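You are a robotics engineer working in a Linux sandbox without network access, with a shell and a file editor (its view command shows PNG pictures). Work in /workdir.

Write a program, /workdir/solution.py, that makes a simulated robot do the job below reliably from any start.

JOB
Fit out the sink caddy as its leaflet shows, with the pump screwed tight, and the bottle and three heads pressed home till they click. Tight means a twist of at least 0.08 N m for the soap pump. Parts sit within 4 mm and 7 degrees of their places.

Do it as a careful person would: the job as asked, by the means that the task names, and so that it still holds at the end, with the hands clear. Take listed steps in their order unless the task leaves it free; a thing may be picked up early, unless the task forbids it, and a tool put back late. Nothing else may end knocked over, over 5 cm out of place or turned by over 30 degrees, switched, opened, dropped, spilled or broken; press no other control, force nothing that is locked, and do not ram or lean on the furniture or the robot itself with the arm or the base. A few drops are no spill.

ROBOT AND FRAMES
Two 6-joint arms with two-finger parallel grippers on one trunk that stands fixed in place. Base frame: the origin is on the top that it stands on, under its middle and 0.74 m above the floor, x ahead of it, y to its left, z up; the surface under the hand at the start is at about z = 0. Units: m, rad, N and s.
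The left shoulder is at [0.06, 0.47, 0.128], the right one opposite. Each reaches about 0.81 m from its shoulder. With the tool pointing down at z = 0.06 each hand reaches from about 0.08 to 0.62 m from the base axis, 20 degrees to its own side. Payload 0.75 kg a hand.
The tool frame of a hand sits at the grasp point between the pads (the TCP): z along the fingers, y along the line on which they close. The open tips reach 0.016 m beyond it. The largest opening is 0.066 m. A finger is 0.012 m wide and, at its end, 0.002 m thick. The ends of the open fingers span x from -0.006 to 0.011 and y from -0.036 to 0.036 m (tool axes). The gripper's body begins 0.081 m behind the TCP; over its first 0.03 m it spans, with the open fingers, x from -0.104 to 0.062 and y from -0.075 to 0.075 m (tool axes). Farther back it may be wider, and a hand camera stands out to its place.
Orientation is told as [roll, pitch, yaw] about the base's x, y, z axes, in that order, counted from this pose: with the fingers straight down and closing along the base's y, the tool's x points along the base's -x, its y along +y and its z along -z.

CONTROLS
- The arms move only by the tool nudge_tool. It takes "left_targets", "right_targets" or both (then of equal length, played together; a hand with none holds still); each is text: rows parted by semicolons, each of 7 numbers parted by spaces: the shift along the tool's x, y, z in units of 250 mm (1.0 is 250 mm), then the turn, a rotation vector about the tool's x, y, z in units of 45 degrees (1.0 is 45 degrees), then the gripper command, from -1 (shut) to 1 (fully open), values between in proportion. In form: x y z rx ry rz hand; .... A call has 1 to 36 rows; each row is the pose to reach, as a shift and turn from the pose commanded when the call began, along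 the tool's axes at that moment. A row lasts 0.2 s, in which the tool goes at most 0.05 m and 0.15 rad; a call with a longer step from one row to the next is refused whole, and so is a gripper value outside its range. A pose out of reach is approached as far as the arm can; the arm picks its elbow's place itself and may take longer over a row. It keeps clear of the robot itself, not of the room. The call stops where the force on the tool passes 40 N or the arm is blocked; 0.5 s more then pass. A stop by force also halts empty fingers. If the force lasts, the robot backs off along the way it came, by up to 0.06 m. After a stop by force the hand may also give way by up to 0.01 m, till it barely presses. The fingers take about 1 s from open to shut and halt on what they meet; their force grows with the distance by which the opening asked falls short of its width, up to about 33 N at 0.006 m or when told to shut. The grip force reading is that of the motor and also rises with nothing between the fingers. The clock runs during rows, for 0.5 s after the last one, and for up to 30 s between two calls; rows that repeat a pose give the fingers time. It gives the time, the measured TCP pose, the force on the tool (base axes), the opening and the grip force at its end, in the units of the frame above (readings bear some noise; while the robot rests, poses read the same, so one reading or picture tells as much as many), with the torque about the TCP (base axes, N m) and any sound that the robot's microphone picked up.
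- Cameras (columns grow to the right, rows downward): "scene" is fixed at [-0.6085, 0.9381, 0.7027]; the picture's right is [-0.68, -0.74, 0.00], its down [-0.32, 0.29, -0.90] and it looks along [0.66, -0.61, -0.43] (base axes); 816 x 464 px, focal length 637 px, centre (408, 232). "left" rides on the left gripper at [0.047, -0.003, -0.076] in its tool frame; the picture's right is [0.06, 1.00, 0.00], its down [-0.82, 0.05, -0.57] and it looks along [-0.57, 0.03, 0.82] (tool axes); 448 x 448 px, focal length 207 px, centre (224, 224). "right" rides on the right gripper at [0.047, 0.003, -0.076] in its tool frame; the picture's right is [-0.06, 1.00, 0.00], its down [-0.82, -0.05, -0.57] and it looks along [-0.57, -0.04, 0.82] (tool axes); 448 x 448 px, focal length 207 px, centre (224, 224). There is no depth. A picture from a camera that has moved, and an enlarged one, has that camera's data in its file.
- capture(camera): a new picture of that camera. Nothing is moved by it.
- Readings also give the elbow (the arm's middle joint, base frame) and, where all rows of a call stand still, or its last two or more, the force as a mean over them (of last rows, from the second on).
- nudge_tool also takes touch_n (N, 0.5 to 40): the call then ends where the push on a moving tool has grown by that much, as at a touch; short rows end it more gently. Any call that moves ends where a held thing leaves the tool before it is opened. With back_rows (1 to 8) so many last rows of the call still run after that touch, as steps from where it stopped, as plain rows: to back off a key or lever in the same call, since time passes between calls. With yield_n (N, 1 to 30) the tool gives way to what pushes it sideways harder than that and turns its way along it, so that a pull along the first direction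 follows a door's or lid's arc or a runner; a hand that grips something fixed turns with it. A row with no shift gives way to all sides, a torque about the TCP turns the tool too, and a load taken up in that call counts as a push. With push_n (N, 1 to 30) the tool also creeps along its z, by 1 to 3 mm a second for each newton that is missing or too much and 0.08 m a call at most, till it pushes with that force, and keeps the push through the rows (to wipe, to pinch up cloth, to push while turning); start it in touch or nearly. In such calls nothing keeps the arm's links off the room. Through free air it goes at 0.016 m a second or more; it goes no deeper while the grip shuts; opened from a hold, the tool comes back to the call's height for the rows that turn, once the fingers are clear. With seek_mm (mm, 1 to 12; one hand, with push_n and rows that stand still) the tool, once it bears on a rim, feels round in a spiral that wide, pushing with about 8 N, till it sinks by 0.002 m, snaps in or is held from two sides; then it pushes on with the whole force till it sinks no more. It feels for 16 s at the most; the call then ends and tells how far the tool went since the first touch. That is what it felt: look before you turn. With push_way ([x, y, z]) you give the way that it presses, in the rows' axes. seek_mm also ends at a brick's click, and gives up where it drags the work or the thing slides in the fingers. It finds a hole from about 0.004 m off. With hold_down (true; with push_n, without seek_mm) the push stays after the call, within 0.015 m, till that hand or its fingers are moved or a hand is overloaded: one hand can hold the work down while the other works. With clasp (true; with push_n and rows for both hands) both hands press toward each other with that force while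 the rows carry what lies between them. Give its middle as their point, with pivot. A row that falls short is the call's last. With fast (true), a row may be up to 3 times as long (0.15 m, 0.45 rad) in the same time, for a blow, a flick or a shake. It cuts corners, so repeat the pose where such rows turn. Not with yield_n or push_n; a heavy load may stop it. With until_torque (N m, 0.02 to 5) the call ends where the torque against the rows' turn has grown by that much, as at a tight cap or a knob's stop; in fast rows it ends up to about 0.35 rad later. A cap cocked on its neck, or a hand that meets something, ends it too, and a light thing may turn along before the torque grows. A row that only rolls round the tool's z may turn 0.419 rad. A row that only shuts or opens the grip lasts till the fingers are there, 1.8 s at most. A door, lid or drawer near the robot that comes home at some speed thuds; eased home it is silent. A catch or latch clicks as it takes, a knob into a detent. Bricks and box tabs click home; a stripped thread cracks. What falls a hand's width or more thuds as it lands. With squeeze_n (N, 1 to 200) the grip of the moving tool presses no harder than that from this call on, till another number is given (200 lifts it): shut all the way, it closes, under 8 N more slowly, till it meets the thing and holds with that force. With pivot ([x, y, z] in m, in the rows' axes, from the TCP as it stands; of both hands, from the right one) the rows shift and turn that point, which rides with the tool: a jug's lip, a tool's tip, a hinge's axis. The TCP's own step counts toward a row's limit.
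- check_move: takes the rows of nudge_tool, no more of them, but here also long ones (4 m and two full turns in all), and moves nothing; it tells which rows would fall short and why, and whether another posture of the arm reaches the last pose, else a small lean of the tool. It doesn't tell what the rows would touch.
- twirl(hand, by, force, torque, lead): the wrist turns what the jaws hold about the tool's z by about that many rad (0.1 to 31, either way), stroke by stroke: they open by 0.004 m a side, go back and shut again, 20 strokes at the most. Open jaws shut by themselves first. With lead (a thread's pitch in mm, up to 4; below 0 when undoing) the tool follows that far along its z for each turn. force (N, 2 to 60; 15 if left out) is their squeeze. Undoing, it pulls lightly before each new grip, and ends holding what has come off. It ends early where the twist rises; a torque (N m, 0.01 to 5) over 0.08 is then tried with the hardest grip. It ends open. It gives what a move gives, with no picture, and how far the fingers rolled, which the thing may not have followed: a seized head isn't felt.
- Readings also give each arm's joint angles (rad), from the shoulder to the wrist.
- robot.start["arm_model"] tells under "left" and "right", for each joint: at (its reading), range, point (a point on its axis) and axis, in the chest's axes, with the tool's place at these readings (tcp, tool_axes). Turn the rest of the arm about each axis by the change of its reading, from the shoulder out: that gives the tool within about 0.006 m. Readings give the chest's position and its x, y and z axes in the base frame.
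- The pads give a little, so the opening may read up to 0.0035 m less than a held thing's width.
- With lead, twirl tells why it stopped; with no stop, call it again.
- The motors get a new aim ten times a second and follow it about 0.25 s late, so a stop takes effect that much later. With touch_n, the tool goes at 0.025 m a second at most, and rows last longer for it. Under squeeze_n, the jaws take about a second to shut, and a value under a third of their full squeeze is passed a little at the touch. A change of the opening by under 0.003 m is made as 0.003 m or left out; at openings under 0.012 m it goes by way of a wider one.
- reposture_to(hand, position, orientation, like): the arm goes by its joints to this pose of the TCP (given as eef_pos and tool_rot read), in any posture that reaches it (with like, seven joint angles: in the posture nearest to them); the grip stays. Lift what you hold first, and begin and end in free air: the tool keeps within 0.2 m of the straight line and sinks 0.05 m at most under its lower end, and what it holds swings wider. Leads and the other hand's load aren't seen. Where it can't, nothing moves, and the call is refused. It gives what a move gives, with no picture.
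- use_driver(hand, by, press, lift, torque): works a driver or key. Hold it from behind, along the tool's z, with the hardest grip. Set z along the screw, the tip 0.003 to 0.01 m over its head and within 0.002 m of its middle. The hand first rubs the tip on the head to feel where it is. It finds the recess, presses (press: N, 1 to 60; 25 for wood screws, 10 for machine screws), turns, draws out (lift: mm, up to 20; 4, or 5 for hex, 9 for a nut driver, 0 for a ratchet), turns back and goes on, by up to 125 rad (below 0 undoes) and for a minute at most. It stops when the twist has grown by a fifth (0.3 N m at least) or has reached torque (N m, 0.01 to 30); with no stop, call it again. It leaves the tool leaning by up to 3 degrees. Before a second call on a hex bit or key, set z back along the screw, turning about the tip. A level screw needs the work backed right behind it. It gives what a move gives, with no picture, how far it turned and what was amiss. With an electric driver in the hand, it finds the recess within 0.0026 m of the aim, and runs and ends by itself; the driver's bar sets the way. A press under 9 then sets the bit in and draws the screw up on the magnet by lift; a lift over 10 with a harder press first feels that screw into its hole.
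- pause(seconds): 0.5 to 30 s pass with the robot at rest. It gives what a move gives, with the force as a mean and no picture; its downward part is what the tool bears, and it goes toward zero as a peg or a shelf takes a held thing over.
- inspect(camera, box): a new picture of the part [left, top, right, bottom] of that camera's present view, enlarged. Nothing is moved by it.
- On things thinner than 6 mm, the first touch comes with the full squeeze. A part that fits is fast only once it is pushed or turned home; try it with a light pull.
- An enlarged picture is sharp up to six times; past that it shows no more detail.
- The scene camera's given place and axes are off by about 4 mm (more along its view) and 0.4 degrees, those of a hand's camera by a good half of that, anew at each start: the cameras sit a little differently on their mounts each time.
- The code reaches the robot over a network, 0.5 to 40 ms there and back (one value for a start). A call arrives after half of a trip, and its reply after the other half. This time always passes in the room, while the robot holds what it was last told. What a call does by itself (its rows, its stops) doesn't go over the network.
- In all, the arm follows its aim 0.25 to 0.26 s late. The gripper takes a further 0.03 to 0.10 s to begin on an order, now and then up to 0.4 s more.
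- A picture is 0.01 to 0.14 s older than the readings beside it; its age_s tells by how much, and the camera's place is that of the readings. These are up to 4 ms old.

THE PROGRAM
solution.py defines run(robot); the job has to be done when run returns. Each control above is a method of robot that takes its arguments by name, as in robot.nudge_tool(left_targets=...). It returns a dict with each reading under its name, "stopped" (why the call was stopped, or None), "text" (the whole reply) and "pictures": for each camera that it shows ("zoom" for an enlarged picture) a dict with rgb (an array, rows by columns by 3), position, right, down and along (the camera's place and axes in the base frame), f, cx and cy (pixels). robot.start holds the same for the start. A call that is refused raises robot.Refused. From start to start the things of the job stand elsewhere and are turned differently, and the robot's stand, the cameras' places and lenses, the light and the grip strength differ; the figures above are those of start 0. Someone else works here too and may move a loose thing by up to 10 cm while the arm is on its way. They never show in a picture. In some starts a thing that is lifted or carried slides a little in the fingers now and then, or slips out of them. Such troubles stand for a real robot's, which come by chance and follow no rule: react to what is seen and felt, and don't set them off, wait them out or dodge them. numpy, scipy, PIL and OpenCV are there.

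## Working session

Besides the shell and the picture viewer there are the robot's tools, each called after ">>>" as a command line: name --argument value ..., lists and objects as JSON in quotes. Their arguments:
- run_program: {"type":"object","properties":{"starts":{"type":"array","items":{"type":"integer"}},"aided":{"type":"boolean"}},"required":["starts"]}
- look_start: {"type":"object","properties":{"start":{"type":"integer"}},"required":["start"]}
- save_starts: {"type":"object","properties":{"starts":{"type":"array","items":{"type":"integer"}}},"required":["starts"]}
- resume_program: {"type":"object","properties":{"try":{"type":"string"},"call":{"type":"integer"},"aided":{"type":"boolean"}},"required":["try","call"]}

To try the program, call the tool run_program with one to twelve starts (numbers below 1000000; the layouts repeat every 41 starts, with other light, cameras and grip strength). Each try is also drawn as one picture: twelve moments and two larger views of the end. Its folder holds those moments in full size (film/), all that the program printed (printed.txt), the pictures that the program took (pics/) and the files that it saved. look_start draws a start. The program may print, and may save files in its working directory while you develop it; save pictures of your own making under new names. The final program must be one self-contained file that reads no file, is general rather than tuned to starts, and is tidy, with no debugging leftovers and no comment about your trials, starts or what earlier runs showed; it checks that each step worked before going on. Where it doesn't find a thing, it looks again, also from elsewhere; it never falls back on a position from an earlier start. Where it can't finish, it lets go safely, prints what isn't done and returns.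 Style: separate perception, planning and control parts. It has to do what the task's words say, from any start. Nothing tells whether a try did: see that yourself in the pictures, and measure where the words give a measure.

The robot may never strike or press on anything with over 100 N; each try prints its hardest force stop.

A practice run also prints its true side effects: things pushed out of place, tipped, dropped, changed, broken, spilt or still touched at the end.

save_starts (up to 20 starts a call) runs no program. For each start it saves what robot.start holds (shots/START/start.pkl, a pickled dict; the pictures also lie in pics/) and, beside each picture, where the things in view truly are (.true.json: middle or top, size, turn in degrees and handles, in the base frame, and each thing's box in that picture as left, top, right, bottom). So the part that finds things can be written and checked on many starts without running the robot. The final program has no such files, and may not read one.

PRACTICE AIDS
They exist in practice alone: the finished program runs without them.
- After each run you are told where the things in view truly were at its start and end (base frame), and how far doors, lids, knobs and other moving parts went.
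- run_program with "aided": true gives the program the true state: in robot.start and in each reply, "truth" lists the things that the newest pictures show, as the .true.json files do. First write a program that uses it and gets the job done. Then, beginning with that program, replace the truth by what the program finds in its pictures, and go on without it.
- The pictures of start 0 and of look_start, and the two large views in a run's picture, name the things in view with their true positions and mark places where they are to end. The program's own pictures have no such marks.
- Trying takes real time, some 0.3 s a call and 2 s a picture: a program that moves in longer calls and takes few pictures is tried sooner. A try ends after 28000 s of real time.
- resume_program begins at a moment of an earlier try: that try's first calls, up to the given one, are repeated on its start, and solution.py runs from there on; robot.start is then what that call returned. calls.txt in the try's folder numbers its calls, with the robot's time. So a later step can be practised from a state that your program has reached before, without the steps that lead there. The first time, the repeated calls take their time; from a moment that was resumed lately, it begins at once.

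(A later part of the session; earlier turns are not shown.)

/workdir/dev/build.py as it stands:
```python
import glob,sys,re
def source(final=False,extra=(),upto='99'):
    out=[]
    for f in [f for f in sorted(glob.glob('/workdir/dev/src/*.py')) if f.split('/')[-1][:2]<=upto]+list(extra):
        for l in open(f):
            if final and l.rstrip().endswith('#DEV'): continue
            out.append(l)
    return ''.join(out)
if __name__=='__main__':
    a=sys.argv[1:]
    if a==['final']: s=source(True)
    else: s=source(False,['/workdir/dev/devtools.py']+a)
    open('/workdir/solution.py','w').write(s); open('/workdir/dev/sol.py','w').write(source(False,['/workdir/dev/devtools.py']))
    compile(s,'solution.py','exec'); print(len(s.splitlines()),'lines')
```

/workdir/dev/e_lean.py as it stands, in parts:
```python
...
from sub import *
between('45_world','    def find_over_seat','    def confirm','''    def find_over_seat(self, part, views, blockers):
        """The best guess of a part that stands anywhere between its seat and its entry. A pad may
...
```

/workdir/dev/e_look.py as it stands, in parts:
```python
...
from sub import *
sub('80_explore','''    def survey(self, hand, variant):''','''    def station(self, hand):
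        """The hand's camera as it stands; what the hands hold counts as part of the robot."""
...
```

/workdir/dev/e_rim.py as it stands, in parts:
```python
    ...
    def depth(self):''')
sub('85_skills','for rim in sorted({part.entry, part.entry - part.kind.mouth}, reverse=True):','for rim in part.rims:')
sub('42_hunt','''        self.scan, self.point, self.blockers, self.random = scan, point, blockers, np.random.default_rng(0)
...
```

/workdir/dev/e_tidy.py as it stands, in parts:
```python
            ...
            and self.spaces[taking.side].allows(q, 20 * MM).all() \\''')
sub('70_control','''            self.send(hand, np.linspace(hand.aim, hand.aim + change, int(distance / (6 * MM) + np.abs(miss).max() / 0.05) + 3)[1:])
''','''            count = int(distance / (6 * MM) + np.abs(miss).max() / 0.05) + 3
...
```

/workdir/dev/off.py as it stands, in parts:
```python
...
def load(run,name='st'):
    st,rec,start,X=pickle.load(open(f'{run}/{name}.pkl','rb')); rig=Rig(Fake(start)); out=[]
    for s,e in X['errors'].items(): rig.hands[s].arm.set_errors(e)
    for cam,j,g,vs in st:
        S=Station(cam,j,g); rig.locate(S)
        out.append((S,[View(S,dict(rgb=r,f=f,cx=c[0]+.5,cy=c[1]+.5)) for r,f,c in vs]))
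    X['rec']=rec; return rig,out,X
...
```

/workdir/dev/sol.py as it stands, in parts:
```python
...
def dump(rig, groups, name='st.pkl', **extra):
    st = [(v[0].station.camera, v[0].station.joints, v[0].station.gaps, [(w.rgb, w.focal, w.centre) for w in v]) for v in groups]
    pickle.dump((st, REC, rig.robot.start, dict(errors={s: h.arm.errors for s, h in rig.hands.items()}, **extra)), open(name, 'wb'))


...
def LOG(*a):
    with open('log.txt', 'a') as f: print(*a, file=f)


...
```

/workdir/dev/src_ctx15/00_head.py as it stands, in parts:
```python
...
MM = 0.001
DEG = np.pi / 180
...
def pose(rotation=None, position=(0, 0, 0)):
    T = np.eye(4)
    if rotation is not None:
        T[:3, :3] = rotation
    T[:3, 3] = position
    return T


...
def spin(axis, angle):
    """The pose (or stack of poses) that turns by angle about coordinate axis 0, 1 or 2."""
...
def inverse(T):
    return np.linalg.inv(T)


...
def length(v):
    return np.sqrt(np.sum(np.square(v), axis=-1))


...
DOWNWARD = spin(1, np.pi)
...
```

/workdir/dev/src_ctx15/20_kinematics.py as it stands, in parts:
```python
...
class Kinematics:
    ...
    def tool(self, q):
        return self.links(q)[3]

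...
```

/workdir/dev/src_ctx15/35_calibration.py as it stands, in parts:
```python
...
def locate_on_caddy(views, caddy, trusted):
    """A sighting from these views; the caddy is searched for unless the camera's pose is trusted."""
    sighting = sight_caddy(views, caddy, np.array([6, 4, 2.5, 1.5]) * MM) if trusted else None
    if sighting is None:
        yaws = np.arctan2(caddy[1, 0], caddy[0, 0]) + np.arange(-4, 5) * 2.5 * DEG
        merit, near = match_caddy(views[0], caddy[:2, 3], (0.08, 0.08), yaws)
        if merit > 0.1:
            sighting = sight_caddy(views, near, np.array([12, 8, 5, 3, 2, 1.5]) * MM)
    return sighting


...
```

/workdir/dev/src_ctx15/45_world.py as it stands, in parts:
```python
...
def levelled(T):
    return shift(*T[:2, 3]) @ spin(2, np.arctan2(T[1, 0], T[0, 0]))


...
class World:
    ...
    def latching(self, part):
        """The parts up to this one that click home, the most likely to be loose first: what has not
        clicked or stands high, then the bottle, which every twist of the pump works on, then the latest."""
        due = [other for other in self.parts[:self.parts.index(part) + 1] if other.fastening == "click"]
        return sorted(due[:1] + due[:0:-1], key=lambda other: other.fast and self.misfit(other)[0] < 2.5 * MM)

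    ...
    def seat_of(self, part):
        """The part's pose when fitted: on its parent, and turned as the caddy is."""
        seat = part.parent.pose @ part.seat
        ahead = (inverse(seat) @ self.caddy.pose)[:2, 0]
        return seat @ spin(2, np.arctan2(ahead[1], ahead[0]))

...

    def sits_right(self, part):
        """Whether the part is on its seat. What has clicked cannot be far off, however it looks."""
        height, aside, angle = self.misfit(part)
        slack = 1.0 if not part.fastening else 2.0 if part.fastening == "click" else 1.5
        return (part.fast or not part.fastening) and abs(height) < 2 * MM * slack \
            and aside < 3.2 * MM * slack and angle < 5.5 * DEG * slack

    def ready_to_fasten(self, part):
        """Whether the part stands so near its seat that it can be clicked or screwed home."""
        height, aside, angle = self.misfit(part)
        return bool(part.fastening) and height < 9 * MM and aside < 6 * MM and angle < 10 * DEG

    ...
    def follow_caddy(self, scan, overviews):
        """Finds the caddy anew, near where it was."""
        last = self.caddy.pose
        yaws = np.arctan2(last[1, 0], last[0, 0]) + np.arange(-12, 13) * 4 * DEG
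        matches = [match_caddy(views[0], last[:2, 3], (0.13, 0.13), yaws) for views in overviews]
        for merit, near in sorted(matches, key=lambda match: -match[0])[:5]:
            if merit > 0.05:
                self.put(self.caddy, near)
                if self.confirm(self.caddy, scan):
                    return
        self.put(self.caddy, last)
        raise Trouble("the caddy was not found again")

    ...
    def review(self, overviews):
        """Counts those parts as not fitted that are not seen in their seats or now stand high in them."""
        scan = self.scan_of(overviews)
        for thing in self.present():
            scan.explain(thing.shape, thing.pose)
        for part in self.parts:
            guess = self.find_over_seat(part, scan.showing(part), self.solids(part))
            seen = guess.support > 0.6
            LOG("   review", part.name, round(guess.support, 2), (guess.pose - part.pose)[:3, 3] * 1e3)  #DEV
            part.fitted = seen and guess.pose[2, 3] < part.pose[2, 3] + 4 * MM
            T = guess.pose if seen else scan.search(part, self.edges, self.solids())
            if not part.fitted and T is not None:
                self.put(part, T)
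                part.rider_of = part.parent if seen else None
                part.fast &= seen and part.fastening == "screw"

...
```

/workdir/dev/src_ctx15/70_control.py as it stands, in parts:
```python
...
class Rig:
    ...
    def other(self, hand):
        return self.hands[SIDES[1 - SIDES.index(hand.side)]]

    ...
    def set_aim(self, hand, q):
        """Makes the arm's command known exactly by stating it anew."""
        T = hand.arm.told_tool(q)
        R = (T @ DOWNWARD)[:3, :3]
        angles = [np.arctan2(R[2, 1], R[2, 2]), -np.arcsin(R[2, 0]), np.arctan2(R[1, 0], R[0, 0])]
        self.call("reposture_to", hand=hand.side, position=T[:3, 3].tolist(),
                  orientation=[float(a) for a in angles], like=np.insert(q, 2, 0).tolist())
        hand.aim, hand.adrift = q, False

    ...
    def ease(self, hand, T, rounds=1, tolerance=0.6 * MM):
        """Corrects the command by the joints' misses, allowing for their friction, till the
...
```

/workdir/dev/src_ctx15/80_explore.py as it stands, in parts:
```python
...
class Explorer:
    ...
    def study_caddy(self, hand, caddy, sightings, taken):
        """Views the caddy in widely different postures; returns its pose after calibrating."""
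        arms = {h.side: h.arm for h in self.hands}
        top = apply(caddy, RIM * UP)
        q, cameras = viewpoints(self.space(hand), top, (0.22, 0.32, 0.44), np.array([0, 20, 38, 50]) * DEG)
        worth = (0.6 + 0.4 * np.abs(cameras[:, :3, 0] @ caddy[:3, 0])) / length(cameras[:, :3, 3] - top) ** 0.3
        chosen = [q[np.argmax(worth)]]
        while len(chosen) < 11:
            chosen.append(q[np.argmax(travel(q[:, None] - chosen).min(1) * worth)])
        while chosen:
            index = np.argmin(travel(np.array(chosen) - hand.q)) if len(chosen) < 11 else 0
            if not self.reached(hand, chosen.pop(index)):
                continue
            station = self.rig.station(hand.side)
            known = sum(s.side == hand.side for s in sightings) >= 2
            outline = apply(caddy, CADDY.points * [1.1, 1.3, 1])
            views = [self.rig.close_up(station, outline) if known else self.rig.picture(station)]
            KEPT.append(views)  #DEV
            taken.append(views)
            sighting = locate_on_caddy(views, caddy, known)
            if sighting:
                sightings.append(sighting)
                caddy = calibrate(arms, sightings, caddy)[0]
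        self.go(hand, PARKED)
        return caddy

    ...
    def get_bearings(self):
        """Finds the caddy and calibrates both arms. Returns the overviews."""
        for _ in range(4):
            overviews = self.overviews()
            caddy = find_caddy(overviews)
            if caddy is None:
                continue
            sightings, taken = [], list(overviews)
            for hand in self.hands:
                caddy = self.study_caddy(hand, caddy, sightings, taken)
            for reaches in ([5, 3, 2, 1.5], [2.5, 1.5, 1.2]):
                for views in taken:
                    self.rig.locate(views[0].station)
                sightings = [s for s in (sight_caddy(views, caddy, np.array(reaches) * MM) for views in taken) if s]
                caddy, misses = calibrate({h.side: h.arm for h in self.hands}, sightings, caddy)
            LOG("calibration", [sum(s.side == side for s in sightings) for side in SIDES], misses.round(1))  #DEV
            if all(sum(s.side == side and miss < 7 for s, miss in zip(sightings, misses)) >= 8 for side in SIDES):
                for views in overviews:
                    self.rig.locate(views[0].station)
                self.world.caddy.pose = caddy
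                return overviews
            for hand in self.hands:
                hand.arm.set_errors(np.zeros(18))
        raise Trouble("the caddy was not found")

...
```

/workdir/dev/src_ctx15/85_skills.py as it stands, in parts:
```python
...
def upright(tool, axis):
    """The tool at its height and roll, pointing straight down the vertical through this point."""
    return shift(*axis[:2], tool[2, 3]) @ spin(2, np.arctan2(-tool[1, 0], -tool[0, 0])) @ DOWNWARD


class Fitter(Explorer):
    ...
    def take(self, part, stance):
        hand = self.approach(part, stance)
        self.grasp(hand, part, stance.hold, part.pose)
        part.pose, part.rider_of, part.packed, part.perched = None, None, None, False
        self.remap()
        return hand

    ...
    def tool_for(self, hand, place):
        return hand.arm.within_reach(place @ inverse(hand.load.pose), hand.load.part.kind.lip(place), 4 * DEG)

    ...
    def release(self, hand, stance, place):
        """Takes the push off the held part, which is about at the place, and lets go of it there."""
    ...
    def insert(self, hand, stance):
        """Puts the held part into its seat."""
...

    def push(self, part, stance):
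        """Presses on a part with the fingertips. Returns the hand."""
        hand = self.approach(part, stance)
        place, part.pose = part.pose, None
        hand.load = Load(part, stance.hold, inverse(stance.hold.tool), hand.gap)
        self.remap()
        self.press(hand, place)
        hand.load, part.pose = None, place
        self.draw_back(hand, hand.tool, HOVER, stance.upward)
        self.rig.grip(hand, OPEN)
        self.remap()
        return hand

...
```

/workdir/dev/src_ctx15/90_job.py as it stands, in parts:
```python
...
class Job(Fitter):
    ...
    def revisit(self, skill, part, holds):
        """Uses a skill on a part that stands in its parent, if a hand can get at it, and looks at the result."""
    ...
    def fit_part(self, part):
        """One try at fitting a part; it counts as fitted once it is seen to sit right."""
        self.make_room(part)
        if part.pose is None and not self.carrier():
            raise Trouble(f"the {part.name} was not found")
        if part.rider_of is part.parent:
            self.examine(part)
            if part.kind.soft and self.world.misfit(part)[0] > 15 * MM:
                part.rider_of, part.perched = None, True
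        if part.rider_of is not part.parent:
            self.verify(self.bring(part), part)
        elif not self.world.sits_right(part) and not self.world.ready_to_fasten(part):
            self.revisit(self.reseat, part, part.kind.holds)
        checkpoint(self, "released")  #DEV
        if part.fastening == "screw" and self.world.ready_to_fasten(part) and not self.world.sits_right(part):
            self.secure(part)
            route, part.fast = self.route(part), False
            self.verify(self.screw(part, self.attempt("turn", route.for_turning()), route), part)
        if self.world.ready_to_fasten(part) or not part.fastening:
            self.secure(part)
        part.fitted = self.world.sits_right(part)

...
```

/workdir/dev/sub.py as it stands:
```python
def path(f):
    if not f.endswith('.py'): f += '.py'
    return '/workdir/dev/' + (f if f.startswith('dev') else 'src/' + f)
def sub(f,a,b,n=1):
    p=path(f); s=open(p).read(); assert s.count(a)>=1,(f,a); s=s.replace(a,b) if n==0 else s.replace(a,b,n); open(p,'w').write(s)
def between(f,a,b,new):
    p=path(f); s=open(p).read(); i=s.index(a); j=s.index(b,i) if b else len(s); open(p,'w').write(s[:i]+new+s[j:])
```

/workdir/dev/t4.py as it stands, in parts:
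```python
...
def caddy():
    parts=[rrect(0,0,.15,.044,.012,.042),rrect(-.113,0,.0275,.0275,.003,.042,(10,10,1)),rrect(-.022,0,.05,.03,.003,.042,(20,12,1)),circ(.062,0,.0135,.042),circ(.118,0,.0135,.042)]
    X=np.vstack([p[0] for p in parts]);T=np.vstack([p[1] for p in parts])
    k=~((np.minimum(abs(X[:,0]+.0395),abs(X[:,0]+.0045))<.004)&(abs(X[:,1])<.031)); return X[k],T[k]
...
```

```bash
cd /workdir; sed -n 50,110p dev/src/00_head.py; grep -n "def in_place" -B3 -A8 dev/src/55_regrasp.py >/dev/null; sed -n 36,198p dev/src/15_parts.py
```

```text
    return T


def shift(x=0.0, y=0.0, z=0.0):
    return pose(None, (x, y, z))


def spin(axis, angle):
    """The pose (or stack of poses) that turns by angle about coordinate axis 0, 1 or 2."""
    angle = np.asarray(angle, float)
    T = np.zeros(angle.shape + (4, 4))
    i, j = (axis + 1) % 3, (axis + 2) % 3
    T[..., 3, 3] = T[..., axis, axis] = 1
    T[..., i, i] = T[..., j, j] = np.cos(angle)
    T[..., j, i] = np.sin(angle)
    T[..., i, j] = -np.sin(angle)
    return T


def inverse(T):
    return np.linalg.inv(T)


def apply(T, points):
    """Points carried by a pose, or by each of a stack of poses."""
    points = np.asarray(points, float)
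    if points.ndim == 1:
        return T[..., :3, :3] @ points + T[..., :3, 3]
    return points @ np.swapaxes(T[..., :3, :3], -1, -2) + T[..., None, :3, 3]


def rotation_of(vector):
    return cv2.Rodrigues(np.array(vector, float))[0]


def vector_of(rotation):
    half = 0.5 * np.array([rotation[2, 1] - rotation[1, 2], rotation[0, 2] - rotation[2, 0],
                           rotation[1, 0] - rotation[0, 1]])
    sine, cosine = length(half), (np.trace(rotation) - 1) / 2
    if cosine < -0.99:
        return cv2.Rodrigues(np.ascontiguousarray(rotation))[0].ravel()
    return half * (np.arctan2(sine, cosine) / sine if sine > 1e-9 else 1.0)


def nudged(T, twist):
    """T shifted by twist[:3] and turned about its own origin by twist[3:] (base axes)."""
    return pose(rotation_of(twist[3:]) @ T[:3, :3], T[:3, 3] + twist[:3])


def twist_between(A, B):
    return np.r_[B[:3, 3] - A[:3, 3], vector_of(B[:3, :3] @ A[:3, :3].T)]


def raised(T, height):
    return shift(z=height) @ T


def length(v):
    return np.sqrt(np.sum(np.square(v), axis=-1))


    return shift(z=height * MM) @ spin(1, np.pi)


@dataclass(eq=False)
class Kind:
    """What is known about a sort of thing. turns: how often it looks the same in a full turn
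    about its z. rests: its usual poses on a table; it may be set down in the first `stable` of them.
    spills: further poses, after a fall and on the way back from one.
    mouth: the height of the rim with which it meets its parent last. telltale: a piece that tells
    which way round it stands."""
    shape: Shape
    turns: int = 1
    rests: tuple = (np.eye(4),)
    holds: list = ()
    stable: int = 1
    reversible: bool = False
    soft: bool = False
    mouth: float = 0.0
    pushes: list = ()
    telltale: Shape = None
    spills: tuple = ()

    @cached_property
    def symmetries(self):
        turned = spin(2, np.arange(self.turns) * 2 * np.pi / self.turns)
        over = shift(*self.shape.centre) @ spin(1, np.pi) @ shift(*-self.shape.centre)
        return np.concatenate([turned, turned @ over]) if self.reversible else turned

    @property
    def flat(self):
        """Whether it is a thin plate, with its faces across its x."""
        return np.ptp(self.shape.points[:, 0]) < 6 * MM

    def lip(self, T):
        """The middle of the mouth when it stands at T, whichever way up."""
        return apply(T, UP * (self.mouth if T[2, 2] > -0.5 else 2 * self.shape.centre[2]))

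    def repeats(self, T):
        """How often it looks the same in a full turn about the vertical when it rests at T."""
        return self.turns if abs(T[2, 2]) > 0.9 else 1 + self.reversible


ROUND = 24
STANDING = np.eye(4)
ASIDE = [shift(z=10.35 * MM) @ spin(2, turn * DEG) @ spin(0, np.pi / 2) for turn in (-12, 192)]
LEANS = (0, 15, 30, 42, 54, 70, 90)


def handle_kind(shape, neck):
    return Kind(shape, ROUND, (STANDING,), holds(neck, 0, 17, LEANS[:5]) + holds(neck - 6, 8, 17, LEANS[3:], cost=0.2)
                + holds(25, 6, 26, (90, 115), cost=0.5), spills=(lying(12.85),))


KINDS = {
    "caddy": Kind(CADDY),
    "block": Kind(BLOCK, telltale=TOWER),
    "leaflet": Kind(LEAFLET),
    "divider": Kind(DIVIDER, 2, (lying(1.9),),
                    holds(50, 8.5, 4, LEANS[:4], (90,)) + holds(28, 32, 4, (42, 54), (90,), 0.3)
                    + holds(28, 28, 4, (70, 90), (90,), 0.3) + holds(49, 8.5, 4, (1, 15, 30, 42, 54), (90,), 0.2, 20)
                    + holds(0, 18, 56, (0, 12), (90, 270), frame=shift(z=28 * MM) @ spin(1, np.pi / 2)),
                    stable=0, reversible=True, spills=(STANDING, lying(34.4, 90))),
    "bottle": Kind(BOTTLE, 4, (STANDING, lying(26.8)),
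                   holds(61, 3, 54, LEANS) + holds(41, 8, 54, (90,), cost=0.2)
                   + holds(22, 3, 54, (90, 110, 126), cost=0.3),
                   stable=2, pushes=pushes(81.8, 34) + pushes(81.8, 46, (45,)), telltale=NECK),
    "pump": Kind(PUMP, ROUND, (lying(17),),
                 holds(73, 9, 34, LEANS) + holds(51, 4, 6, (90, 115), cost=0.4) + holds(91, 6, 16, (90,), cost=0.4),
                 mouth=62 * MM),
    "pump head": Kind(PUMP_HEAD, 1, (STANDING,),
                      holds(14, 6, 26, LEANS[:4], (0, 25, 155, 180, 205, 335))
                      + holds(14, 12, 53, (42, 48), (78, 102, 258, 282), 0.8, frame=shift(13.5 * MM))
                      + holds(11, 12.5, 53, (132, 138), (78, 102, 258, 282), 0.8, frame=shift(13.5 * MM))
                      + holds(10.35, 10, 26, (180, 160), (0, 180), 0.8)
                      + holds(0, 8, 21, (0, 20), (0,), 0.8, frame=ASIDE[0])
                      + holds(0, 8, 21, (0, 20), (0,), 0.8, frame=ASIDE[1]),
                      pushes=pushes(20.7, 12, range(0, 360, 45)),
                      spills=(lying(12.9, 78), lying(12.9, -78), upturned(20.7))),
    "dish handle": handle_kind(DISH_HANDLE, 73),
    "cup handle": handle_kind(CUP_HANDLE, 84),
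    "dish head": Kind(DISH_HEAD, ROUND, (STANDING,), holds(24, 6, 42, (*LEANS, 126, 138, 180)),
                      pushes=pushes(43.3, 12), spills=(lying(21), upturned(43.3))),
    "cup head": Kind(CUP_HEAD, ROUND, (STANDING, lying(20)),
                     holds(38, 3, 40, LEANS) + holds(32, 10, 40, (90,), cost=0.2)
                     + holds(8, 8, 30, (90, 110, 135), cost=0.4),
                     stable=2, pushes=pushes(60, 12), spills=(upturned(60),)),
    "pad": Kind(PAD, 2, (STANDING, lying(12.4), lying(27.6, 90)),
                holds(68, 10, 55, (7, 22, *LEANS)) + holds(74, 10, 55, (0, 7, 12, 18, 24), cost=0.2)
                + holds(42.5, 10, 55, (70, 90), cost=0.1) + holds(68, 6, 25, LEANS[3:], (90,), 0.5),
                stable=2, reversible=True, soft=True),
}


@dataclass(eq=False)
class Thing:
    """A thing on the table. paints names, for each piece of its shape, the main colour and then
    lesser ones. A part has a seat: its pose on its parent once fitted; entry is how far above the
    seat it first meets anything. rider_of is the thing that it now stands in or on, and packed its
    pose in the packing block for as long as it is there. fast: it has clicked or is screwed tight.
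    sought: it has been searched for before, so it may have fallen since; last: about where it was
    lost; perched: it has fallen onto or against other things."""
    name: str
    kind: Kind
    paints: tuple
    parent: "Thing" = None
    seat: np.ndarray = None
    entry: float = 0.0
    fastening: str = None
    pose: np.ndarray = None
    rider_of: "Thing" = None
    packed: np.ndarray = None
    fast: bool = False
    fitted: bool = False
    sought: bool = False
    last: np.ndarray = None
    perched: bool = False

    @property
    def shape(self):
        return self.kind.shape

    @property
    def guided(self):
        """Whether the walls of the caddy guide it on its way in."""
        return self.parent.name == "caddy" and not self.kind.soft

    @property
    def rims(self):
        """The heights above its seat at which it has to pass an opening, from the top down."""
        last = RIM - FLOOR * MM if self.kind.soft else self.entry - self.kind.mouth
        return sorted({self.entry, last}, reverse=True)

    @property
    def depth(self):
        """How far it has to be lifted straight up to come free."""
        return 8 * MM + (self.entry if self.rider_of is self.parent else 20 * MM * bool(self.rider_of or self.perched))


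def kit():
    """The caddy, block and leaflet, then the parts in the leaflet's order."""
    things = {name: Thing(name, KINDS[name], tuple(paints.split(","))) for name, paints in (
        ("caddy", "white black"),
        ("leaflet", "white tan black red pink orange yellow blue sky"),
        ("block", "tan white, tan"))}

    def add(name, kind, paints, parent, x, z, entry, fastening=None):
        things[name] = Thing(name, KINDS[kind], tuple(paints.split(",")), things[parent],
                             shift(x * MM, 0, z * MM), entry * MM, fastening)

    for name, x, packed in zip(("first divider", "second divider"), SLOT_X, (0, -45)):
        add(name, "divider", "white", "caddy", x, FLOOR, 42 - FLOOR)
        things[name].packed = shift(packed * MM, 0, 4 * MM)
    add("bottle", "bottle", "orange white tan black, orange", "caddy", BOTTLE_X, FLOOR, 42 - FLOOR, "click")
    add("pump", "pump", "white, black, black, white", "bottle", 0, 21, 75, "screw")
    add("pump head", "pump head", "black", "pump", 0, 92, 12, "click")
    add("dish handle", "dish handle", "white", "caddy", HOLE_X[0], FLOOR, 42 - FLOOR)
    add("cup handle", "cup handle", "pink", "caddy", HOLE_X[1], FLOOR, 42 - FLOOR)
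    add("dish head", "dish head", "white, white, sky white blue black", "dish handle", 0, 95, 12, "click")
    add("cup head", "cup head", "pink", "cup handle", 0, 115, 12, "click")
    for colour, x in zip(("blue", "yellow", "red"), PAD_X):
        add(colour + " pad", "pad", colour + " white" + {"blue": " sky", "yellow": " tan", "red": ""}[colour],
            "caddy", x, FLOOR, 56)
    return things
```

```bash
cd /workdir; cat > /tmp/e1.py <<'EOF'
import sys
sys.path.insert(0,'dev')
from sub import *
sub('00_head','''def nudged(T, twist):''','''def heading_of(T):
    """The angle about z by which the pose's x axis is turned."""
    return np.arctan2(T[1, 0], T[0, 0])


def nudged(T, twist):''')
sub('35_calibration','np.arctan2(caddy[1, 0], caddy[0, 0]) + np.arange','heading_of(caddy) + np.arange')
sub('45_world','spin(2, np.arctan2(T[1, 0], T[0, 0]))','spin(2, heading_of(T))')
sub('45_world','''        ahead = (inverse(seat) @ self.caddy.pose)[:2, 0]
        return seat @ spin(2, np.arctan2(ahead[1], ahead[0]))''','''        return seat @ spin(2, heading_of(inverse(seat) @ self.caddy.pose))''')
sub('45_world','np.arctan2(last[1, 0], last[0, 0]) + np.arange','heading_of(last) + np.arange')
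sub('85_skills','spin(2, np.arctan2(-tool[1, 0], -tool[0, 0])) @ DOWNWARD','spin(2, heading_of(-tool)) @ DOWNWARD')
sub('70_control','np.arctan2(R[1, 0], R[0, 0])]','heading_of(R)]')
sub('45_world','''    def sits_right(self, part):''','''    def askew(self, part, T):
        """Whether a part that has to face one way, like the spout, is on its seat at T but faces another."""
        off = inverse(self.seat_of(part)) @ T
        return part.kind.turns == 1 and abs(heading_of(off)) > 4 * DEG and length(off[:3, 3]) < 9 * MM

    def sits_right(self, part):''')
sub('45_world','''            and aside < 3.2 * MM * slack and angle < 5.5 * DEG * slack''','''            and aside < 3.2 * MM * slack and angle < 5.5 * DEG * slack and not self.askew(part, part.pose)''')
sub('45_world','''        """Counts those parts as not fitted that are not seen in their seats or now stand high in them."""''','''        """Counts those parts as not fitted that are not seen in their seats or now stand high or askew."""''')
sub('45_world','''guess.pose[2, 3] < part.pose[2, 3] + 4 * MM
''','''guess.pose[2, 3] < part.pose[2, 3] + 4 * MM and not self.askew(part, guess.pose)
''')
sub('45_world','''        """The parts up to this one that click home, the most likely to be loose first: what has not
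        clicked or stands high, then the bottle, which every twist of the pump works on, then the latest."""
        due = [other for other in self.parts[:self.parts.index(part) + 1] if other.fastening == "click"]
''','''        """The parts that should have clicked by this one's turn, the most likely to be loose first: what
        has not or stands high, then the bottle, which every twist of the pump works on, then the latest."""
        due = [other for index, other in enumerate(self.parts)
               if other.fastening == "click" and (other.fast or index <= self.parts.index(part))]
''')
sub('85_skills','''    def push(self, part, stance):''','''    def swivel(self, part, stance):
        """Turns a part on its seat toward the way that it should face. Returns the hand."""
        hand = self.take(part, stance)
        part.rider_of, now = part.parent, hand.tool @ hand.load.pose
        angle = np.clip(heading_of(inverse(now) @ self.world.seat_of(part)), -25 * DEG, 25 * DEG)
        for share in (0.2, 0.4, 0.6, 0.8, 1, 1):
            self.rig.ease(hand, self.tool_for(hand, now @ spin(2, share * angle)), 2)
        self.release(hand, stance, now @ spin(2, angle))
        return hand

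    def push(self, part, stance):''')
sub('90_job','''        elif not self.world.sits_right(part) and not self.world.ready_to_fasten(part):
            self.revisit(self.reseat, part, part.kind.holds)
''','''        elif not (self.world.sits_right(part) or self.world.ready_to_fasten(part) or self.world.askew(part, part.pose)):
            self.revisit(self.reseat, part, part.kind.holds)
        if self.world.askew(part, part.pose):
            self.revisit(self.swivel, part, part.kind.holds)
''')
EOF
python3 /tmp/e1.py; grep -n "calibration" runs/081_start*/log.txt | cut -c1-400
```

```text
runs/081_start247/log.txt:1:calibration [13, 14] [2.4 1.4 1.5 0.8 1.6 1.3 2.5 2.6 1.3 1.8 4.5 2.  2.1 2.  1.9 1.  1.4 1.9 2.1 2.9 2.9 1.4 2.7 1.6 1.  2.4 1.6]
runs/081_start253/log.txt:1:calibration [13, 14] [ 2.   1.8  1.3  0.9  2.1  4.   2.2  0.9  3.6  2.8  1.   1.1  2.1  8.2  9.   4.3  8.7  6.   1.5  3.7  3.4  8.6  6.7 10.7 12.4  9.6  6.7]
runs/081_start260/log.txt:1:calibration [15, 13] [2.3 3.1 2.2 2.9 1.7 3.6 2.2 2.1 3.  3.9 2.  1.1 2.5 4.1 3.9 1.3 2.6 2.2 1.7 1.6 0.7 4.1 1.2 4.2 2.5 2.  1.6 1.4]
runs/081_start262/log.txt:1:calibration [13, 15] [1.1 2.4 1.6 1.5 2.1 3.  3.1 3.  3.2 1.6 5.2 2.1 5.1 2.6 0.8 1.6 5.8 1.1 1.3 2.2 3.4 2.6 2.4 1.7 1.1 3.1 1.4 3.6]
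runs/081_start263/log.txt:1:calibration [14, 14] [2.1 2.5 1.6 1.6 2.3 2.8 4.7 2.1 5.2 4.1 3.5 5.1 2.4 2.3 0.4 1.8 5.1 1.2 1.3 2.8 1.1 2.9 7.6 2.1 1.3 1.5 4.7 1.7]
runs/081_start269/log.txt:1:calibration [13, 15] [2.  1.3 2.4 0.8 3.  4.3 1.4 1.4 2.  1.3 3.3 1.6 3.9 2.9 2.9 1.3 1.5 1.4 1.9 3.8 1.6 2.1 2.9 1.3 2.1 1.8 2.  2. ]
runs/081_start270/log.txt:1:calibration [13, 15] [1.9 1.5 1.3 1.  1.9 1.4 1.7 3.7 0.9 0.9 1.2 2.4 1.1 1.9 2.6 0.9 1.7 1.5 1.5 1.  2.6 4.  1.8 4.7 1.9 1.  1.6 0.9]
runs/081_start277/log.txt:1:calibration [13, 14] [0.8 0.7 1.1 0.7 1.1 4.5 4.  1.9 0.8 6.4 1.  2.3 1.4 2.4 0.9 2.2 1.3 1.5 2.2 2.3 4.1 2.7 1.7 1.2 3.8 1.8 1.5]
runs/081_start281/log.txt:1:calibration [13, 15] [1.5 3.3 0.8 1.5 0.9 2.2 4.3 1.8 4.7 0.7 1.9 2.  1.  2.1 2.2 1.3 3.  1.8 1.  3.7 1.6 3.1 2.3 3.2 3.6 1.9 2.5 1.8]
runs/081_start282/log.txt:1:calibration [13, 15] [2.6 4.8 1.9 1.5 2.  4.4 3.  2.3 1.5 3.8 1.9 2.5 3.9 2.2 1.8 1.7 3.2 2.1 8.3 0.9 4.3 2.3 1.7 1.6 3.6 2.6 3.2 2. ]
runs/081_start286/log.txt:2:calibration [14, 14] [1.8 1.6 2.9 5.3 1.9 2.1 4.6 1.  2.9 1.  3.  1.9 4.8 1.8 2.5 0.8 2.2 7.1 0.9 3.9 9.3 0.9 1.3 1.8 3.9 1.6 2.2 1.6]
runs/081_start314/log.txt:1:calibration [13, 16] [4.1 3.2 1.3 3.1 0.7 1.8 2.  1.7 2.5 1.3 1.7 1.4 1.8 3.9 3.6 2.6 3.1 2.4 3.2 1.5 2.2 7.  2.3 3.4 2.1 1.9 2.1 4.8 2.9]
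```

```bash
cd /workdir; cat dev/off.py; grep -n "def dump" -A22 dev/devtools.py; ls runs/081_start253 | head -40; sed -n 1,162p dev/src/20_kinematics.py
```

```text
import sys; sys.path.insert(0,'/workdir/dev')
from sol import *
from mont import mont
from layouts import things
class Fake:
    Refused=Exception
    def __init__(s,start): s.start=start
def load(run,name='st'):
    st,rec,start,X=pickle.load(open(f'{run}/{name}.pkl','rb')); rig=Rig(Fake(start)); out=[]
    for s,e in X['errors'].items(): rig.hands[s].arm.set_errors(e)
    for cam,j,g,vs in st:
        S=Station(cam,j,g); rig.locate(S)
        out.append((S,[View(S,dict(rgb=r,f=f,cx=c[0]+.5,cy=c[1]+.5)) for r,f,c in vs]))
    X['rec']=rec; return rig,out,X
def truth(run): return things(int(run.rstrip('/').split('start')[1])%41)
def bgr(v): return v.rgb[...,::-1].copy()
def shot(run,n):
    D=pickle.load(open(f'/workdir/runs/{run}/see/{int(n):03d}.pkl','rb')); K=kit(); V=[]
    for j,f,c,T,R in D['views']:
        S=Station('x',{},{},T,Solids(R[0].astype(float),*R[1:])); V.append(View(S,dict(rgb=cv2.imdecode(j,1),f=f,cx=c[0]+.5,cy=c[1]+.5)))
    D['views']=V; D['thing']=K[D['name']]; D['blockers']=[Solids.joined([K[n].shape.solids.placed(T,.0007) for n,T in D['others'].items()])]; return D
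39:def dump(rig, groups, name='st.pkl', **extra):
40-    st = [(v[0].station.camera, v[0].station.joints, v[0].station.gaps, [(w.rgb, w.focal, w.centre) for w in v]) for v in groups]
41-    pickle.dump((st, REC, rig.robot.start, dict(errors={s: h.arm.errors for s, h in rig.hands.items()}, **extra)), open(name, 'wb'))
42-
43-
44-def true_poses(TT, colours=None):
45-    """poses of the kit from a truth list (dev only)"""
46-    P = {}; pads = 0; divs = 0
47-    for t in TT:
48-        n = t['name']; c = np.array(t['centre']); Y = spin(2, t['yaw'] * DEG)
49-        name = {'sink caddy': 'caddy', 'packing block': 'block', 'caddy leaflet': 'leaflet', 'dish soap bottle': 'bottle', 'soap pump': 'pump', 'pump head': 'pump head', 'dish brush handle': 'dish handle', 'cup brush handle': 'cup handle', 'dish brush head': 'dish head', 'cup brush head': 'cup head'}.get(n)
50-        if n == 'washing-up pad': name = ('blue', 'yellow', 'red')[pads] + ' pad'; pads += 1
51-        if n == 'caddy divider': name = ('first', 'second')[divs] + ' divider'; divs += 1
52-        K = KINDS[name.split()[-1] if name.endswith(('pad', 'divider')) else name]
53-        R = Y @ (spin(2, TRUE_TURN.get(name.split()[-1] if 'pad' in name else name, 0) * DEG) @ (lying(0) if t['tilt'] > 45 else np.eye(4)))
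54-        R[:3, 3] = c - apply(R, K.shape.centre); P[name] = R
55-    return P
56-
57-
58-TRUE_TURN = {'pump': 180, 'bottle': 0, 'cup head': 180}
59-
60-
61-SHOTS = [0]
calls.txt
cp_1010.pkl
cp_1041.pkl
cp_1088.pkl
cp_1113.pkl
cp_1142.pkl
cp_115.pkl
cp_1186.pkl
cp_1242.pkl
cp_1261.pkl
cp_1289.pkl
cp_130.pkl
cp_1332.pkl
cp_1385.pkl
cp_1468.pkl
cp_169.pkl
cp_187.pkl
cp_218.pkl
cp_237.pkl
cp_270.pkl
cp_286.pkl
cp_358.pkl
cp_424.pkl
cp_439.pkl
cp_472.pkl
cp_563.pkl
cp_579.pkl
cp_611.pkl
cp_645.pkl
cp_661.pkl
cp_693.pkl
cp_709.pkl
cp_738.pkl
cp_748.pkl
cp_766.pkl
cp_801.pkl
cp_869.pkl
cp_940.pkl
cp_956.pkl
cp_989.pkl


# ======================================================================================
# The arms' kinematics
# ======================================================================================

HOVER = 80 * MM


class Kinematics:
    """One arm's geometry: a waist, two links in an upright plane and a three-axis wrist.
    base, offsets and mount hold what calibration finds; they start out as the robot tells."""

    def __init__(self, side, start):
        model = start["arm_model"][side]
        points, angles = np.array(model["point"]), model["at"]
        self.sign = np.sign(model["axis"][0][2])
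        self.limits = np.delete(model["range"], 2, axis=0).T
        self.shoulder = points[1] + start["chest position"]
        upper = points[3] - points[1]
        self.upper, self.fore = length(upper), length(points[5] - points[3])
        self.hand = length(np.array(model["tcp"]) - points[5])
        self.crook = np.arctan2(length(upper[:2]), upper[2]) - angles[1]
        self.told_base = pose(None, self.shoulder)
        self.told_mount = inverse(read_pose(start, side)) @ camera_pose(start["pictures"][side])
        self.set_errors(np.zeros(18))

    def set_errors(self, errors):
        self.errors = errors
        self.base, self.offsets = nudged(self.told_base, errors[:6]), errors[6:12]
        self.mount = nudged(self.told_mount, errors[12:])

    def chain(self, base, q):
        q, s = np.moveaxis(np.asarray(q), -1, 0), self.sign
        upper = base @ spin(2, s * q[0]) @ spin(1, q[1] + self.crook)
        fore = upper @ shift(z=self.upper) @ spin(1, q[2] - self.crook)
        wrist = fore @ shift(z=self.fore) @ spin(2, s * q[3]) @ spin(1, q[4])
        return upper, fore, wrist, wrist @ spin(2, s * q[5]) @ shift(z=self.hand)

    def links(self, q):
        """True frames of upper arm, forearm, wrist and tool at these joint readings."""
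        return self.chain(self.base, q + self.offsets)

    def tool(self, q):
        return self.links(q)[3]

    def told_tool(self, q):
        """The tool's pose as the robot itself reckons it."""
        return self.chain(self.told_base, q)[3]

    def axes(self, q):
        """The six joints' directions and a point on each."""
        upper, fore, wrist, tool = self.links(q)
        waist = self.sign * self.base[:3, 2] + np.zeros_like(tool[..., :3, 2])
        ways = [waist, upper[..., :3, 1], upper[..., :3, 1], self.sign * fore[..., :3, 2], wrist[..., :3, 1],
                self.sign * tool[..., :3, 2]]
        return np.stack(ways, -2), np.stack([T[..., :3, 3] for T in (upper, upper, fore, fore, wrist, wrist)], -2)

    def jacobian(self, q, point=None):
        ways, origins = self.axes(q)
        point = self.tool(q)[:3, 3] if point is None else point
        return np.vstack([np.cross(ways, point - origins).T, ways.T])

    def droop(self, q):
        """How far each joint sags off its command, and how far friction lets it lag either way."""
        upper, fore, _, tool = self.links(q)
        ways, origins = self.axes(q)
        masses = ((0.8, apply(upper, 0.2 * UP), 2), (0.75, apply(fore, 0.17 * UP), 3),
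                  (0.9, apply(tool, [-0.012, 0, -0.12]), 6))
        torque = sum(np.sum(ways * np.cross(point[..., None, :] - origins, -9.81 * mass * UP), -1)
                     * (np.arange(6) < borne) for mass, point, borne in masses)
        return (torque * [0, 2.5, 2.2, 13, 5, 0] * 1e-3,
                (np.abs(torque) * [0, 1.3, 1.8, 0, 0, 0] + [2.2, 3.0, 0.6, 3.5, 3.5, 3.0]) * 1e-3)

    def solve(self, T):
        """Joint readings that truly bring the tool to T (a pose or a stack), and how much room
        (rad) is left to the nearest limit or singular posture; negative if out of reach."""
        T = inverse(self.base) @ T
        wrist = T[..., :3, 3] - self.hand * T[..., :3, 2]
        heading = np.arctan2(wrist[..., 1], wrist[..., 0])
        cosine = (length(wrist) ** 2 - self.upper ** 2 - self.fore ** 2) / (2 * self.upper * self.fore)
        bend = np.arccos(np.clip(cosine, -1, 1))
        out = length(wrist[..., :2])
        lean = np.arctan2(out, wrist[..., 2]) \
            - np.arctan2(self.fore * np.sin(bend), self.upper + self.fore * np.cos(bend))
        M = spin(1, -lean - bend) @ spin(2, -heading) @ T
        s = self.sign
        q = np.stack([s * heading, lean - self.crook, bend + self.crook,
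                      s * np.arctan2(M[..., 1, 2], M[..., 0, 2]), np.arccos(np.clip(M[..., 2, 2], -1, 1)),
                      s * np.arctan2(M[..., 2, 1], -M[..., 2, 0])], -1) - self.offsets
        room = np.minimum(q - self.limits[0], self.limits[1] - q).min(-1)
        awkward = np.minimum.reduce([bend - 0.2, q[..., 4] - 0.25, 2.3 - np.abs(q[..., 3]),
                                     2.0 - np.abs(heading), 5 * (out - 0.12), lean + 0.45])
        return q, np.minimum(room, awkward)

    def within_reach(self, tool, pivot, most):
        """The tool (a pose or a stack), leaned about the pivot by up to most (rad) where the arm
        would otherwise be stretched."""
        wrist = tool[..., :3, 3] - self.hand * tool[..., :3, 2]
        out = wrist - self.base[:3, 3]
        axis = np.cross(unit(out), wrist - pivot)
        lean = np.clip((length(out) - 0.988 * (self.upper + self.fore)) / (length(axis) + 1e-6), 0, most)
        leaned = tool.copy()
        if np.any(lean):
            leaned[..., :3, 3] -= pivot
            leaned[..., :3, :] = Rotation.from_rotvec(unit(axis) * lean[..., None]).as_matrix() @ leaned[..., :3, :]
            leaned[..., :3, 3] += pivot
        return leaned

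    def backed(self, tool, distance, upward):
        """The tool drawn back along its own z (upward = 0), straight up (1) or in between."""
        moved = tool.copy()
        moved[..., :3, 3] += distance * unit(upward * UP - (1 - upward) * tool[..., :3, 2])
        return self.within_reach(moved, moved[..., :3, 3], 0.3 * distance / HOVER)

    def reach(self, poses, near=None, step=0.6):
        """Joint readings for a stack of poses that are to be passed in turn, starting from near."""
        q, room = self.solve(poses)
        if room.min() < -0.03 or np.abs(np.diff(q, axis=0, prepend=q[:1] if near is None else near[None])).max() > step:
            raise Trouble("a pose is out of the arm's reach")
        return q

    def joints(self, reading, side):
        """The joint readings, refined with the finer reading of the tool's pose."""
        q = np.delete(reading[side + "_joint angles"], 2)
        miss = twist_between(self.told_tool(q), read_pose(reading, side))
        weights = np.array([1e4, 1e4, 1e4, 2e3, 2e3, 2e3])
        J = self.jacobian(q) * weights[:, None]
        return q + np.linalg.solve(J.T @ J + np.eye(6) * 3e5, J.T @ (miss * weights))


def read_pose(reading, side):
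    roll, pitch, yaw = reading[side + "_tool_rot"]
    return shift(*reading[side + "_eef_pos"]) @ spin(2, yaw) @ spin(1, pitch) @ spin(0, roll) @ DOWNWARD


def camera_pose(picture):
    u, _, v = np.linalg.svd(np.c_[picture["right"], picture["down"], picture["along"]])
    return pose(u @ v, picture["position"])


def finger_poses(tool, gap):
    """Frames of both fingers; the second is the mirror image of the first."""
    return tool @ shift(y=gap / 2), tool @ np.diag([1.0, -1, 1, 1]) @ shift(y=gap / 2)


UPPER_ARM = Shape([corners(*[(x, y, z) for x, z in ((-30, 0), (30, 0), (-85, 320), (25, 335)) for y in (-35, 35)])])
FOREARM = Shape([box((-28, 28), (-35, 35), (-30, 325))])
FOOT = Shape([loft((-128, 110), (-118, 110)), loft((-118, 72), (-70, 72)), loft((-70, 55), (30, 55)),
              box((-200, -40), (-120, 120), (-128, -50))])
FOOT_GUARD = Shape([*FOOT.pieces, loft((-128, 103), (-41, 103))])
POLE = Shape([loft((0, 56), (30, 56), (95, 45)),
              corners(*[(x + dx, y, z) for x, z in ((0, 90), (-190, 650)) for dx in (-25, 25) for y in (-25, 25)])])


def arm_solids(kinematics, q, gap):
    """What one arm hides from the cameras."""
    upper, fore, _, tool = kinematics.links(q)
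    groups = [FINGER.solids.placed(T, 0.7 * MM) for T in finger_poses(tool, gap)]
    groups += [shape.solids.placed(T, 2 * MM) for shape, T in
               ((PALM, tool), (UPPER_ARM, upper), (FOREARM, fore), (FOOT, kinematics.base))]
    return Solids.joined(groups)
```

```bash
cd /workdir; ls runs/081_start253 | grep -v "^cp_"; grep -n "KEPT" dev/devtools.py; grep -n "def checkpoint" -A25 dev/devtools.py; head -30 runs/081_start253/printed.txt | cut -c1-200; grep -n "TROUBLE" runs/081_start253/log.txt | cut -c1-200
```

```text
calls.txt
film
film.png
log.txt
moves.pkl
pics
printed.txt
see
solution.py
st1.pkl
st2.pkl
st3.pkl
st4.pkl
st5.pkl
truths.pkl
36:REC = []; KEPT = []
100:def checkpoint(ex, tag):
101-    R = ex.rig.robot; W = ex.world
102-    S = dict(n=R.n, clicks=(ex.rig.clicks, ex.rig.pops, ex.unheard), start=R.start, edges=tuple(W.edges), surveys=ex.surveys, things={n: (t.pose, t.rider_of and t.rider_of.name, t.packed, t.fitted, t.fast) for n, t in W.things.items()},
103-             hands={h.side: (h.arm.errors, h.q, h.gap, h.aim, h.opening, h.adrift, h.load and (h.load.part.name, (h.load.hold.tool, h.load.hold.width), h.load.pose, h.load.gap)) for h in ex.hands})
104-    pickle.dump(S, open('cp_%d.pkl' % R.n, 'wb')); LOG('CHECKPOINT', tag, R.n, 't', R.last['t'], 'cpu %.0f' % time.process_time())
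105-
106-
107-def restore(robot, cls):
108-    """dev/resume.txt holds the checkpoint file to go on from"""
109-    if robot.start['t'] < 1: return cls(Counted(robot)), False
110-    S = pickle.load(open('/workdir/' + open('/workdir/dev/resume.txt').read().strip(), 'rb')); ex = cls(Counted(robot, S['n'], S['start'])); load_state(ex, S); return ex, True
111-
112-
113-def load_state(ex, S):
114-    W = ex.world; W.edges = Edges(*S['edges']) if len(S['edges']) == 4 else Edges(-0.07, 0.68, *S['edges']); ex.surveys = S.get('surveys', 1)
115-    for n, (T, r, *more) in S['things'].items():
116-        t = W.things[n]; t.sought = True; t.pose = T; t.rider_of = r and W.things[r]
117-        if more: t.packed, t.fitted, t.fast = (more + [False])[:3]
118-        else: t.fitted = bool(t.parent) and t.rider_of is t.parent
119-    for h in ex.hands:
120-        e, h.q, h.gap, h.aim, h.opening, h.adrift, l = S['hands'][h.side]; h.arm.set_errors(e)
121-        h.load = l and Load(W.things[l[0]], next((k for k in W.things[l[0]].kind.holds if np.allclose(k.tool, l[1][0])), Hold(*l[1])), l[2], l[3])
122-    ex.rig.clicks, ex.rig.pops, ex.unheard = S.get("clicks", (S.get("latches", 0), 0, 0)); ex.remap()
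123-
124-
125-def MOVE(hand, reply):
Trying again: the pump is not where it was expected.
Trying again: the pump is not where it was expected.
Trying again: the cup handle does not sit right yet.
Trying again: the cup head is not where it was expected.
Trying again: the cup head is not where it was expected.
Trying again: the yellow pad does not sit right yet.
Trying again: the red pad does not sit right yet.
Giving up: the caddy was not found again.
All parts are fitted.
snap pop snap snap pop snap snap snap
157:TROUBLE 296 the pump is not where it was expected 
176:TROUBLE 360 the pump is not where it was expected 
402:TROUBLE 738 the cup handle does not sit right yet 
451:TROUBLE 808 the cup head is not where it was expected 
465:TROUBLE 875 the cup head is not where it was expected 
606:TROUBLE 1186 the yellow pad does not sit right yet 
676:TROUBLE 1332 the red pad does not sit right yet 
```

```bash
cd /workdir; cat dev/x8.py; cat > /tmp/e2.py <<'EOF'
import sys
sys.path.insert(0,'dev')
from sub import *
sub('80_explore','''            KEPT.append(views)  #DEV
''','')
sub('80_explore','''            LOG("calibration",''','''            dump(self.rig, taken, "cal%d.pkl" % self.surveys, caddy=caddy)  #DEV
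            LOG("calibration",''')
EOF
python3 /tmp/e2.py; python3 dev/build.py dev/x8.py; du -sh runs; df -h . | tail -1
```

```text
# ---- dev: only calibrate ----
def run(robot):
    cv2.setNumThreads(1); job, _ = restore(robot, Job); job.prepare(); checkpoint(job, 'prepared')
3328 lines
37G	runs
/dev/vda        252G   39G   44G  47% /
```

>>> run_program --starts '[253]' --aided true

```text
start 253: the program ran to its end; ended at 167 s after 115 calls; force stops 0; side effects: none; picture: runs/087_start253/film.png
truly, at the start (base frame, m): sink caddy middle [0.352, -0.1, 0.021], turned -89.0 degrees; caddy divider middle [0.312, 0.218, 0.032], turned -89.0 degrees; caddy divider middle [0.313, 0.173, 0.032], turned -89.0 degrees; washing-up pad middle [0.044, 0.221, 0.013], turned -163.0 degrees; washing-up pad middle [0.466, -0.069, 0.013], turned -170.0 degrees; washing-up pad middle [0.185, 0.307, 0.013], turned 113.0 degrees; dish brush handle middle [0.269, -0.321, 0.054], turned -103.0 degrees; cup brush handle middle [0.34, -0.333, 0.064], turned -123.0 degrees; dish soap bottle middle [0.187, 0.123, 0.027], turned -51.0 degrees; soap pump middle [0.134, -0.07, 0.017], turned -75.0 degrees; pump head middle [0.225, -0.063, 0.011], turned -43.0 degrees; dish brush head middle [0.237, -0.185, 0.022], turned 161.0 degrees; cup brush head middle [0.434, -0.373, 0.02], turned 139.0 degrees; packing block middle [0.313, 0.173, 0.034], turned -89.0 degrees
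truly, at the end (base frame, m): sink caddy middle [0.352, -0.1, 0.021], turned -89.0 degrees; caddy divider middle [0.312, 0.218, 0.032], turned -89.0 degrees; caddy divider middle [0.313, 0.173, 0.032], turned -89.0 degrees; washing-up pad middle [0.044, 0.221, 0.013], turned -163.0 degrees; washing-up pad middle [0.466, -0.069, 0.013], turned -170.0 degrees; washing-up pad middle [0.185, 0.307, 0.013], turned 113.0 degrees; dish brush handle middle [0.269, -0.321, 0.054], turned -103.0 degrees; cup brush handle middle [0.34, -0.333, 0.064], turned -123.0 degrees; dish soap bottle middle [0.187, 0.123, 0.027], turned -51.0 degrees; soap pump middle [0.134, -0.07, 0.017], turned -75.0 degrees; pump head middle [0.225, -0.063, 0.011], turned -43.0 degrees; dish brush head middle [0.237, -0.185, 0.022], turned 161.0 degrees; cup brush head middle [0.434, -0.373, 0.02], turned 139.0 degrees; packing block middle [0.313, 0.173, 0.034], turned -89.0 degrees
```

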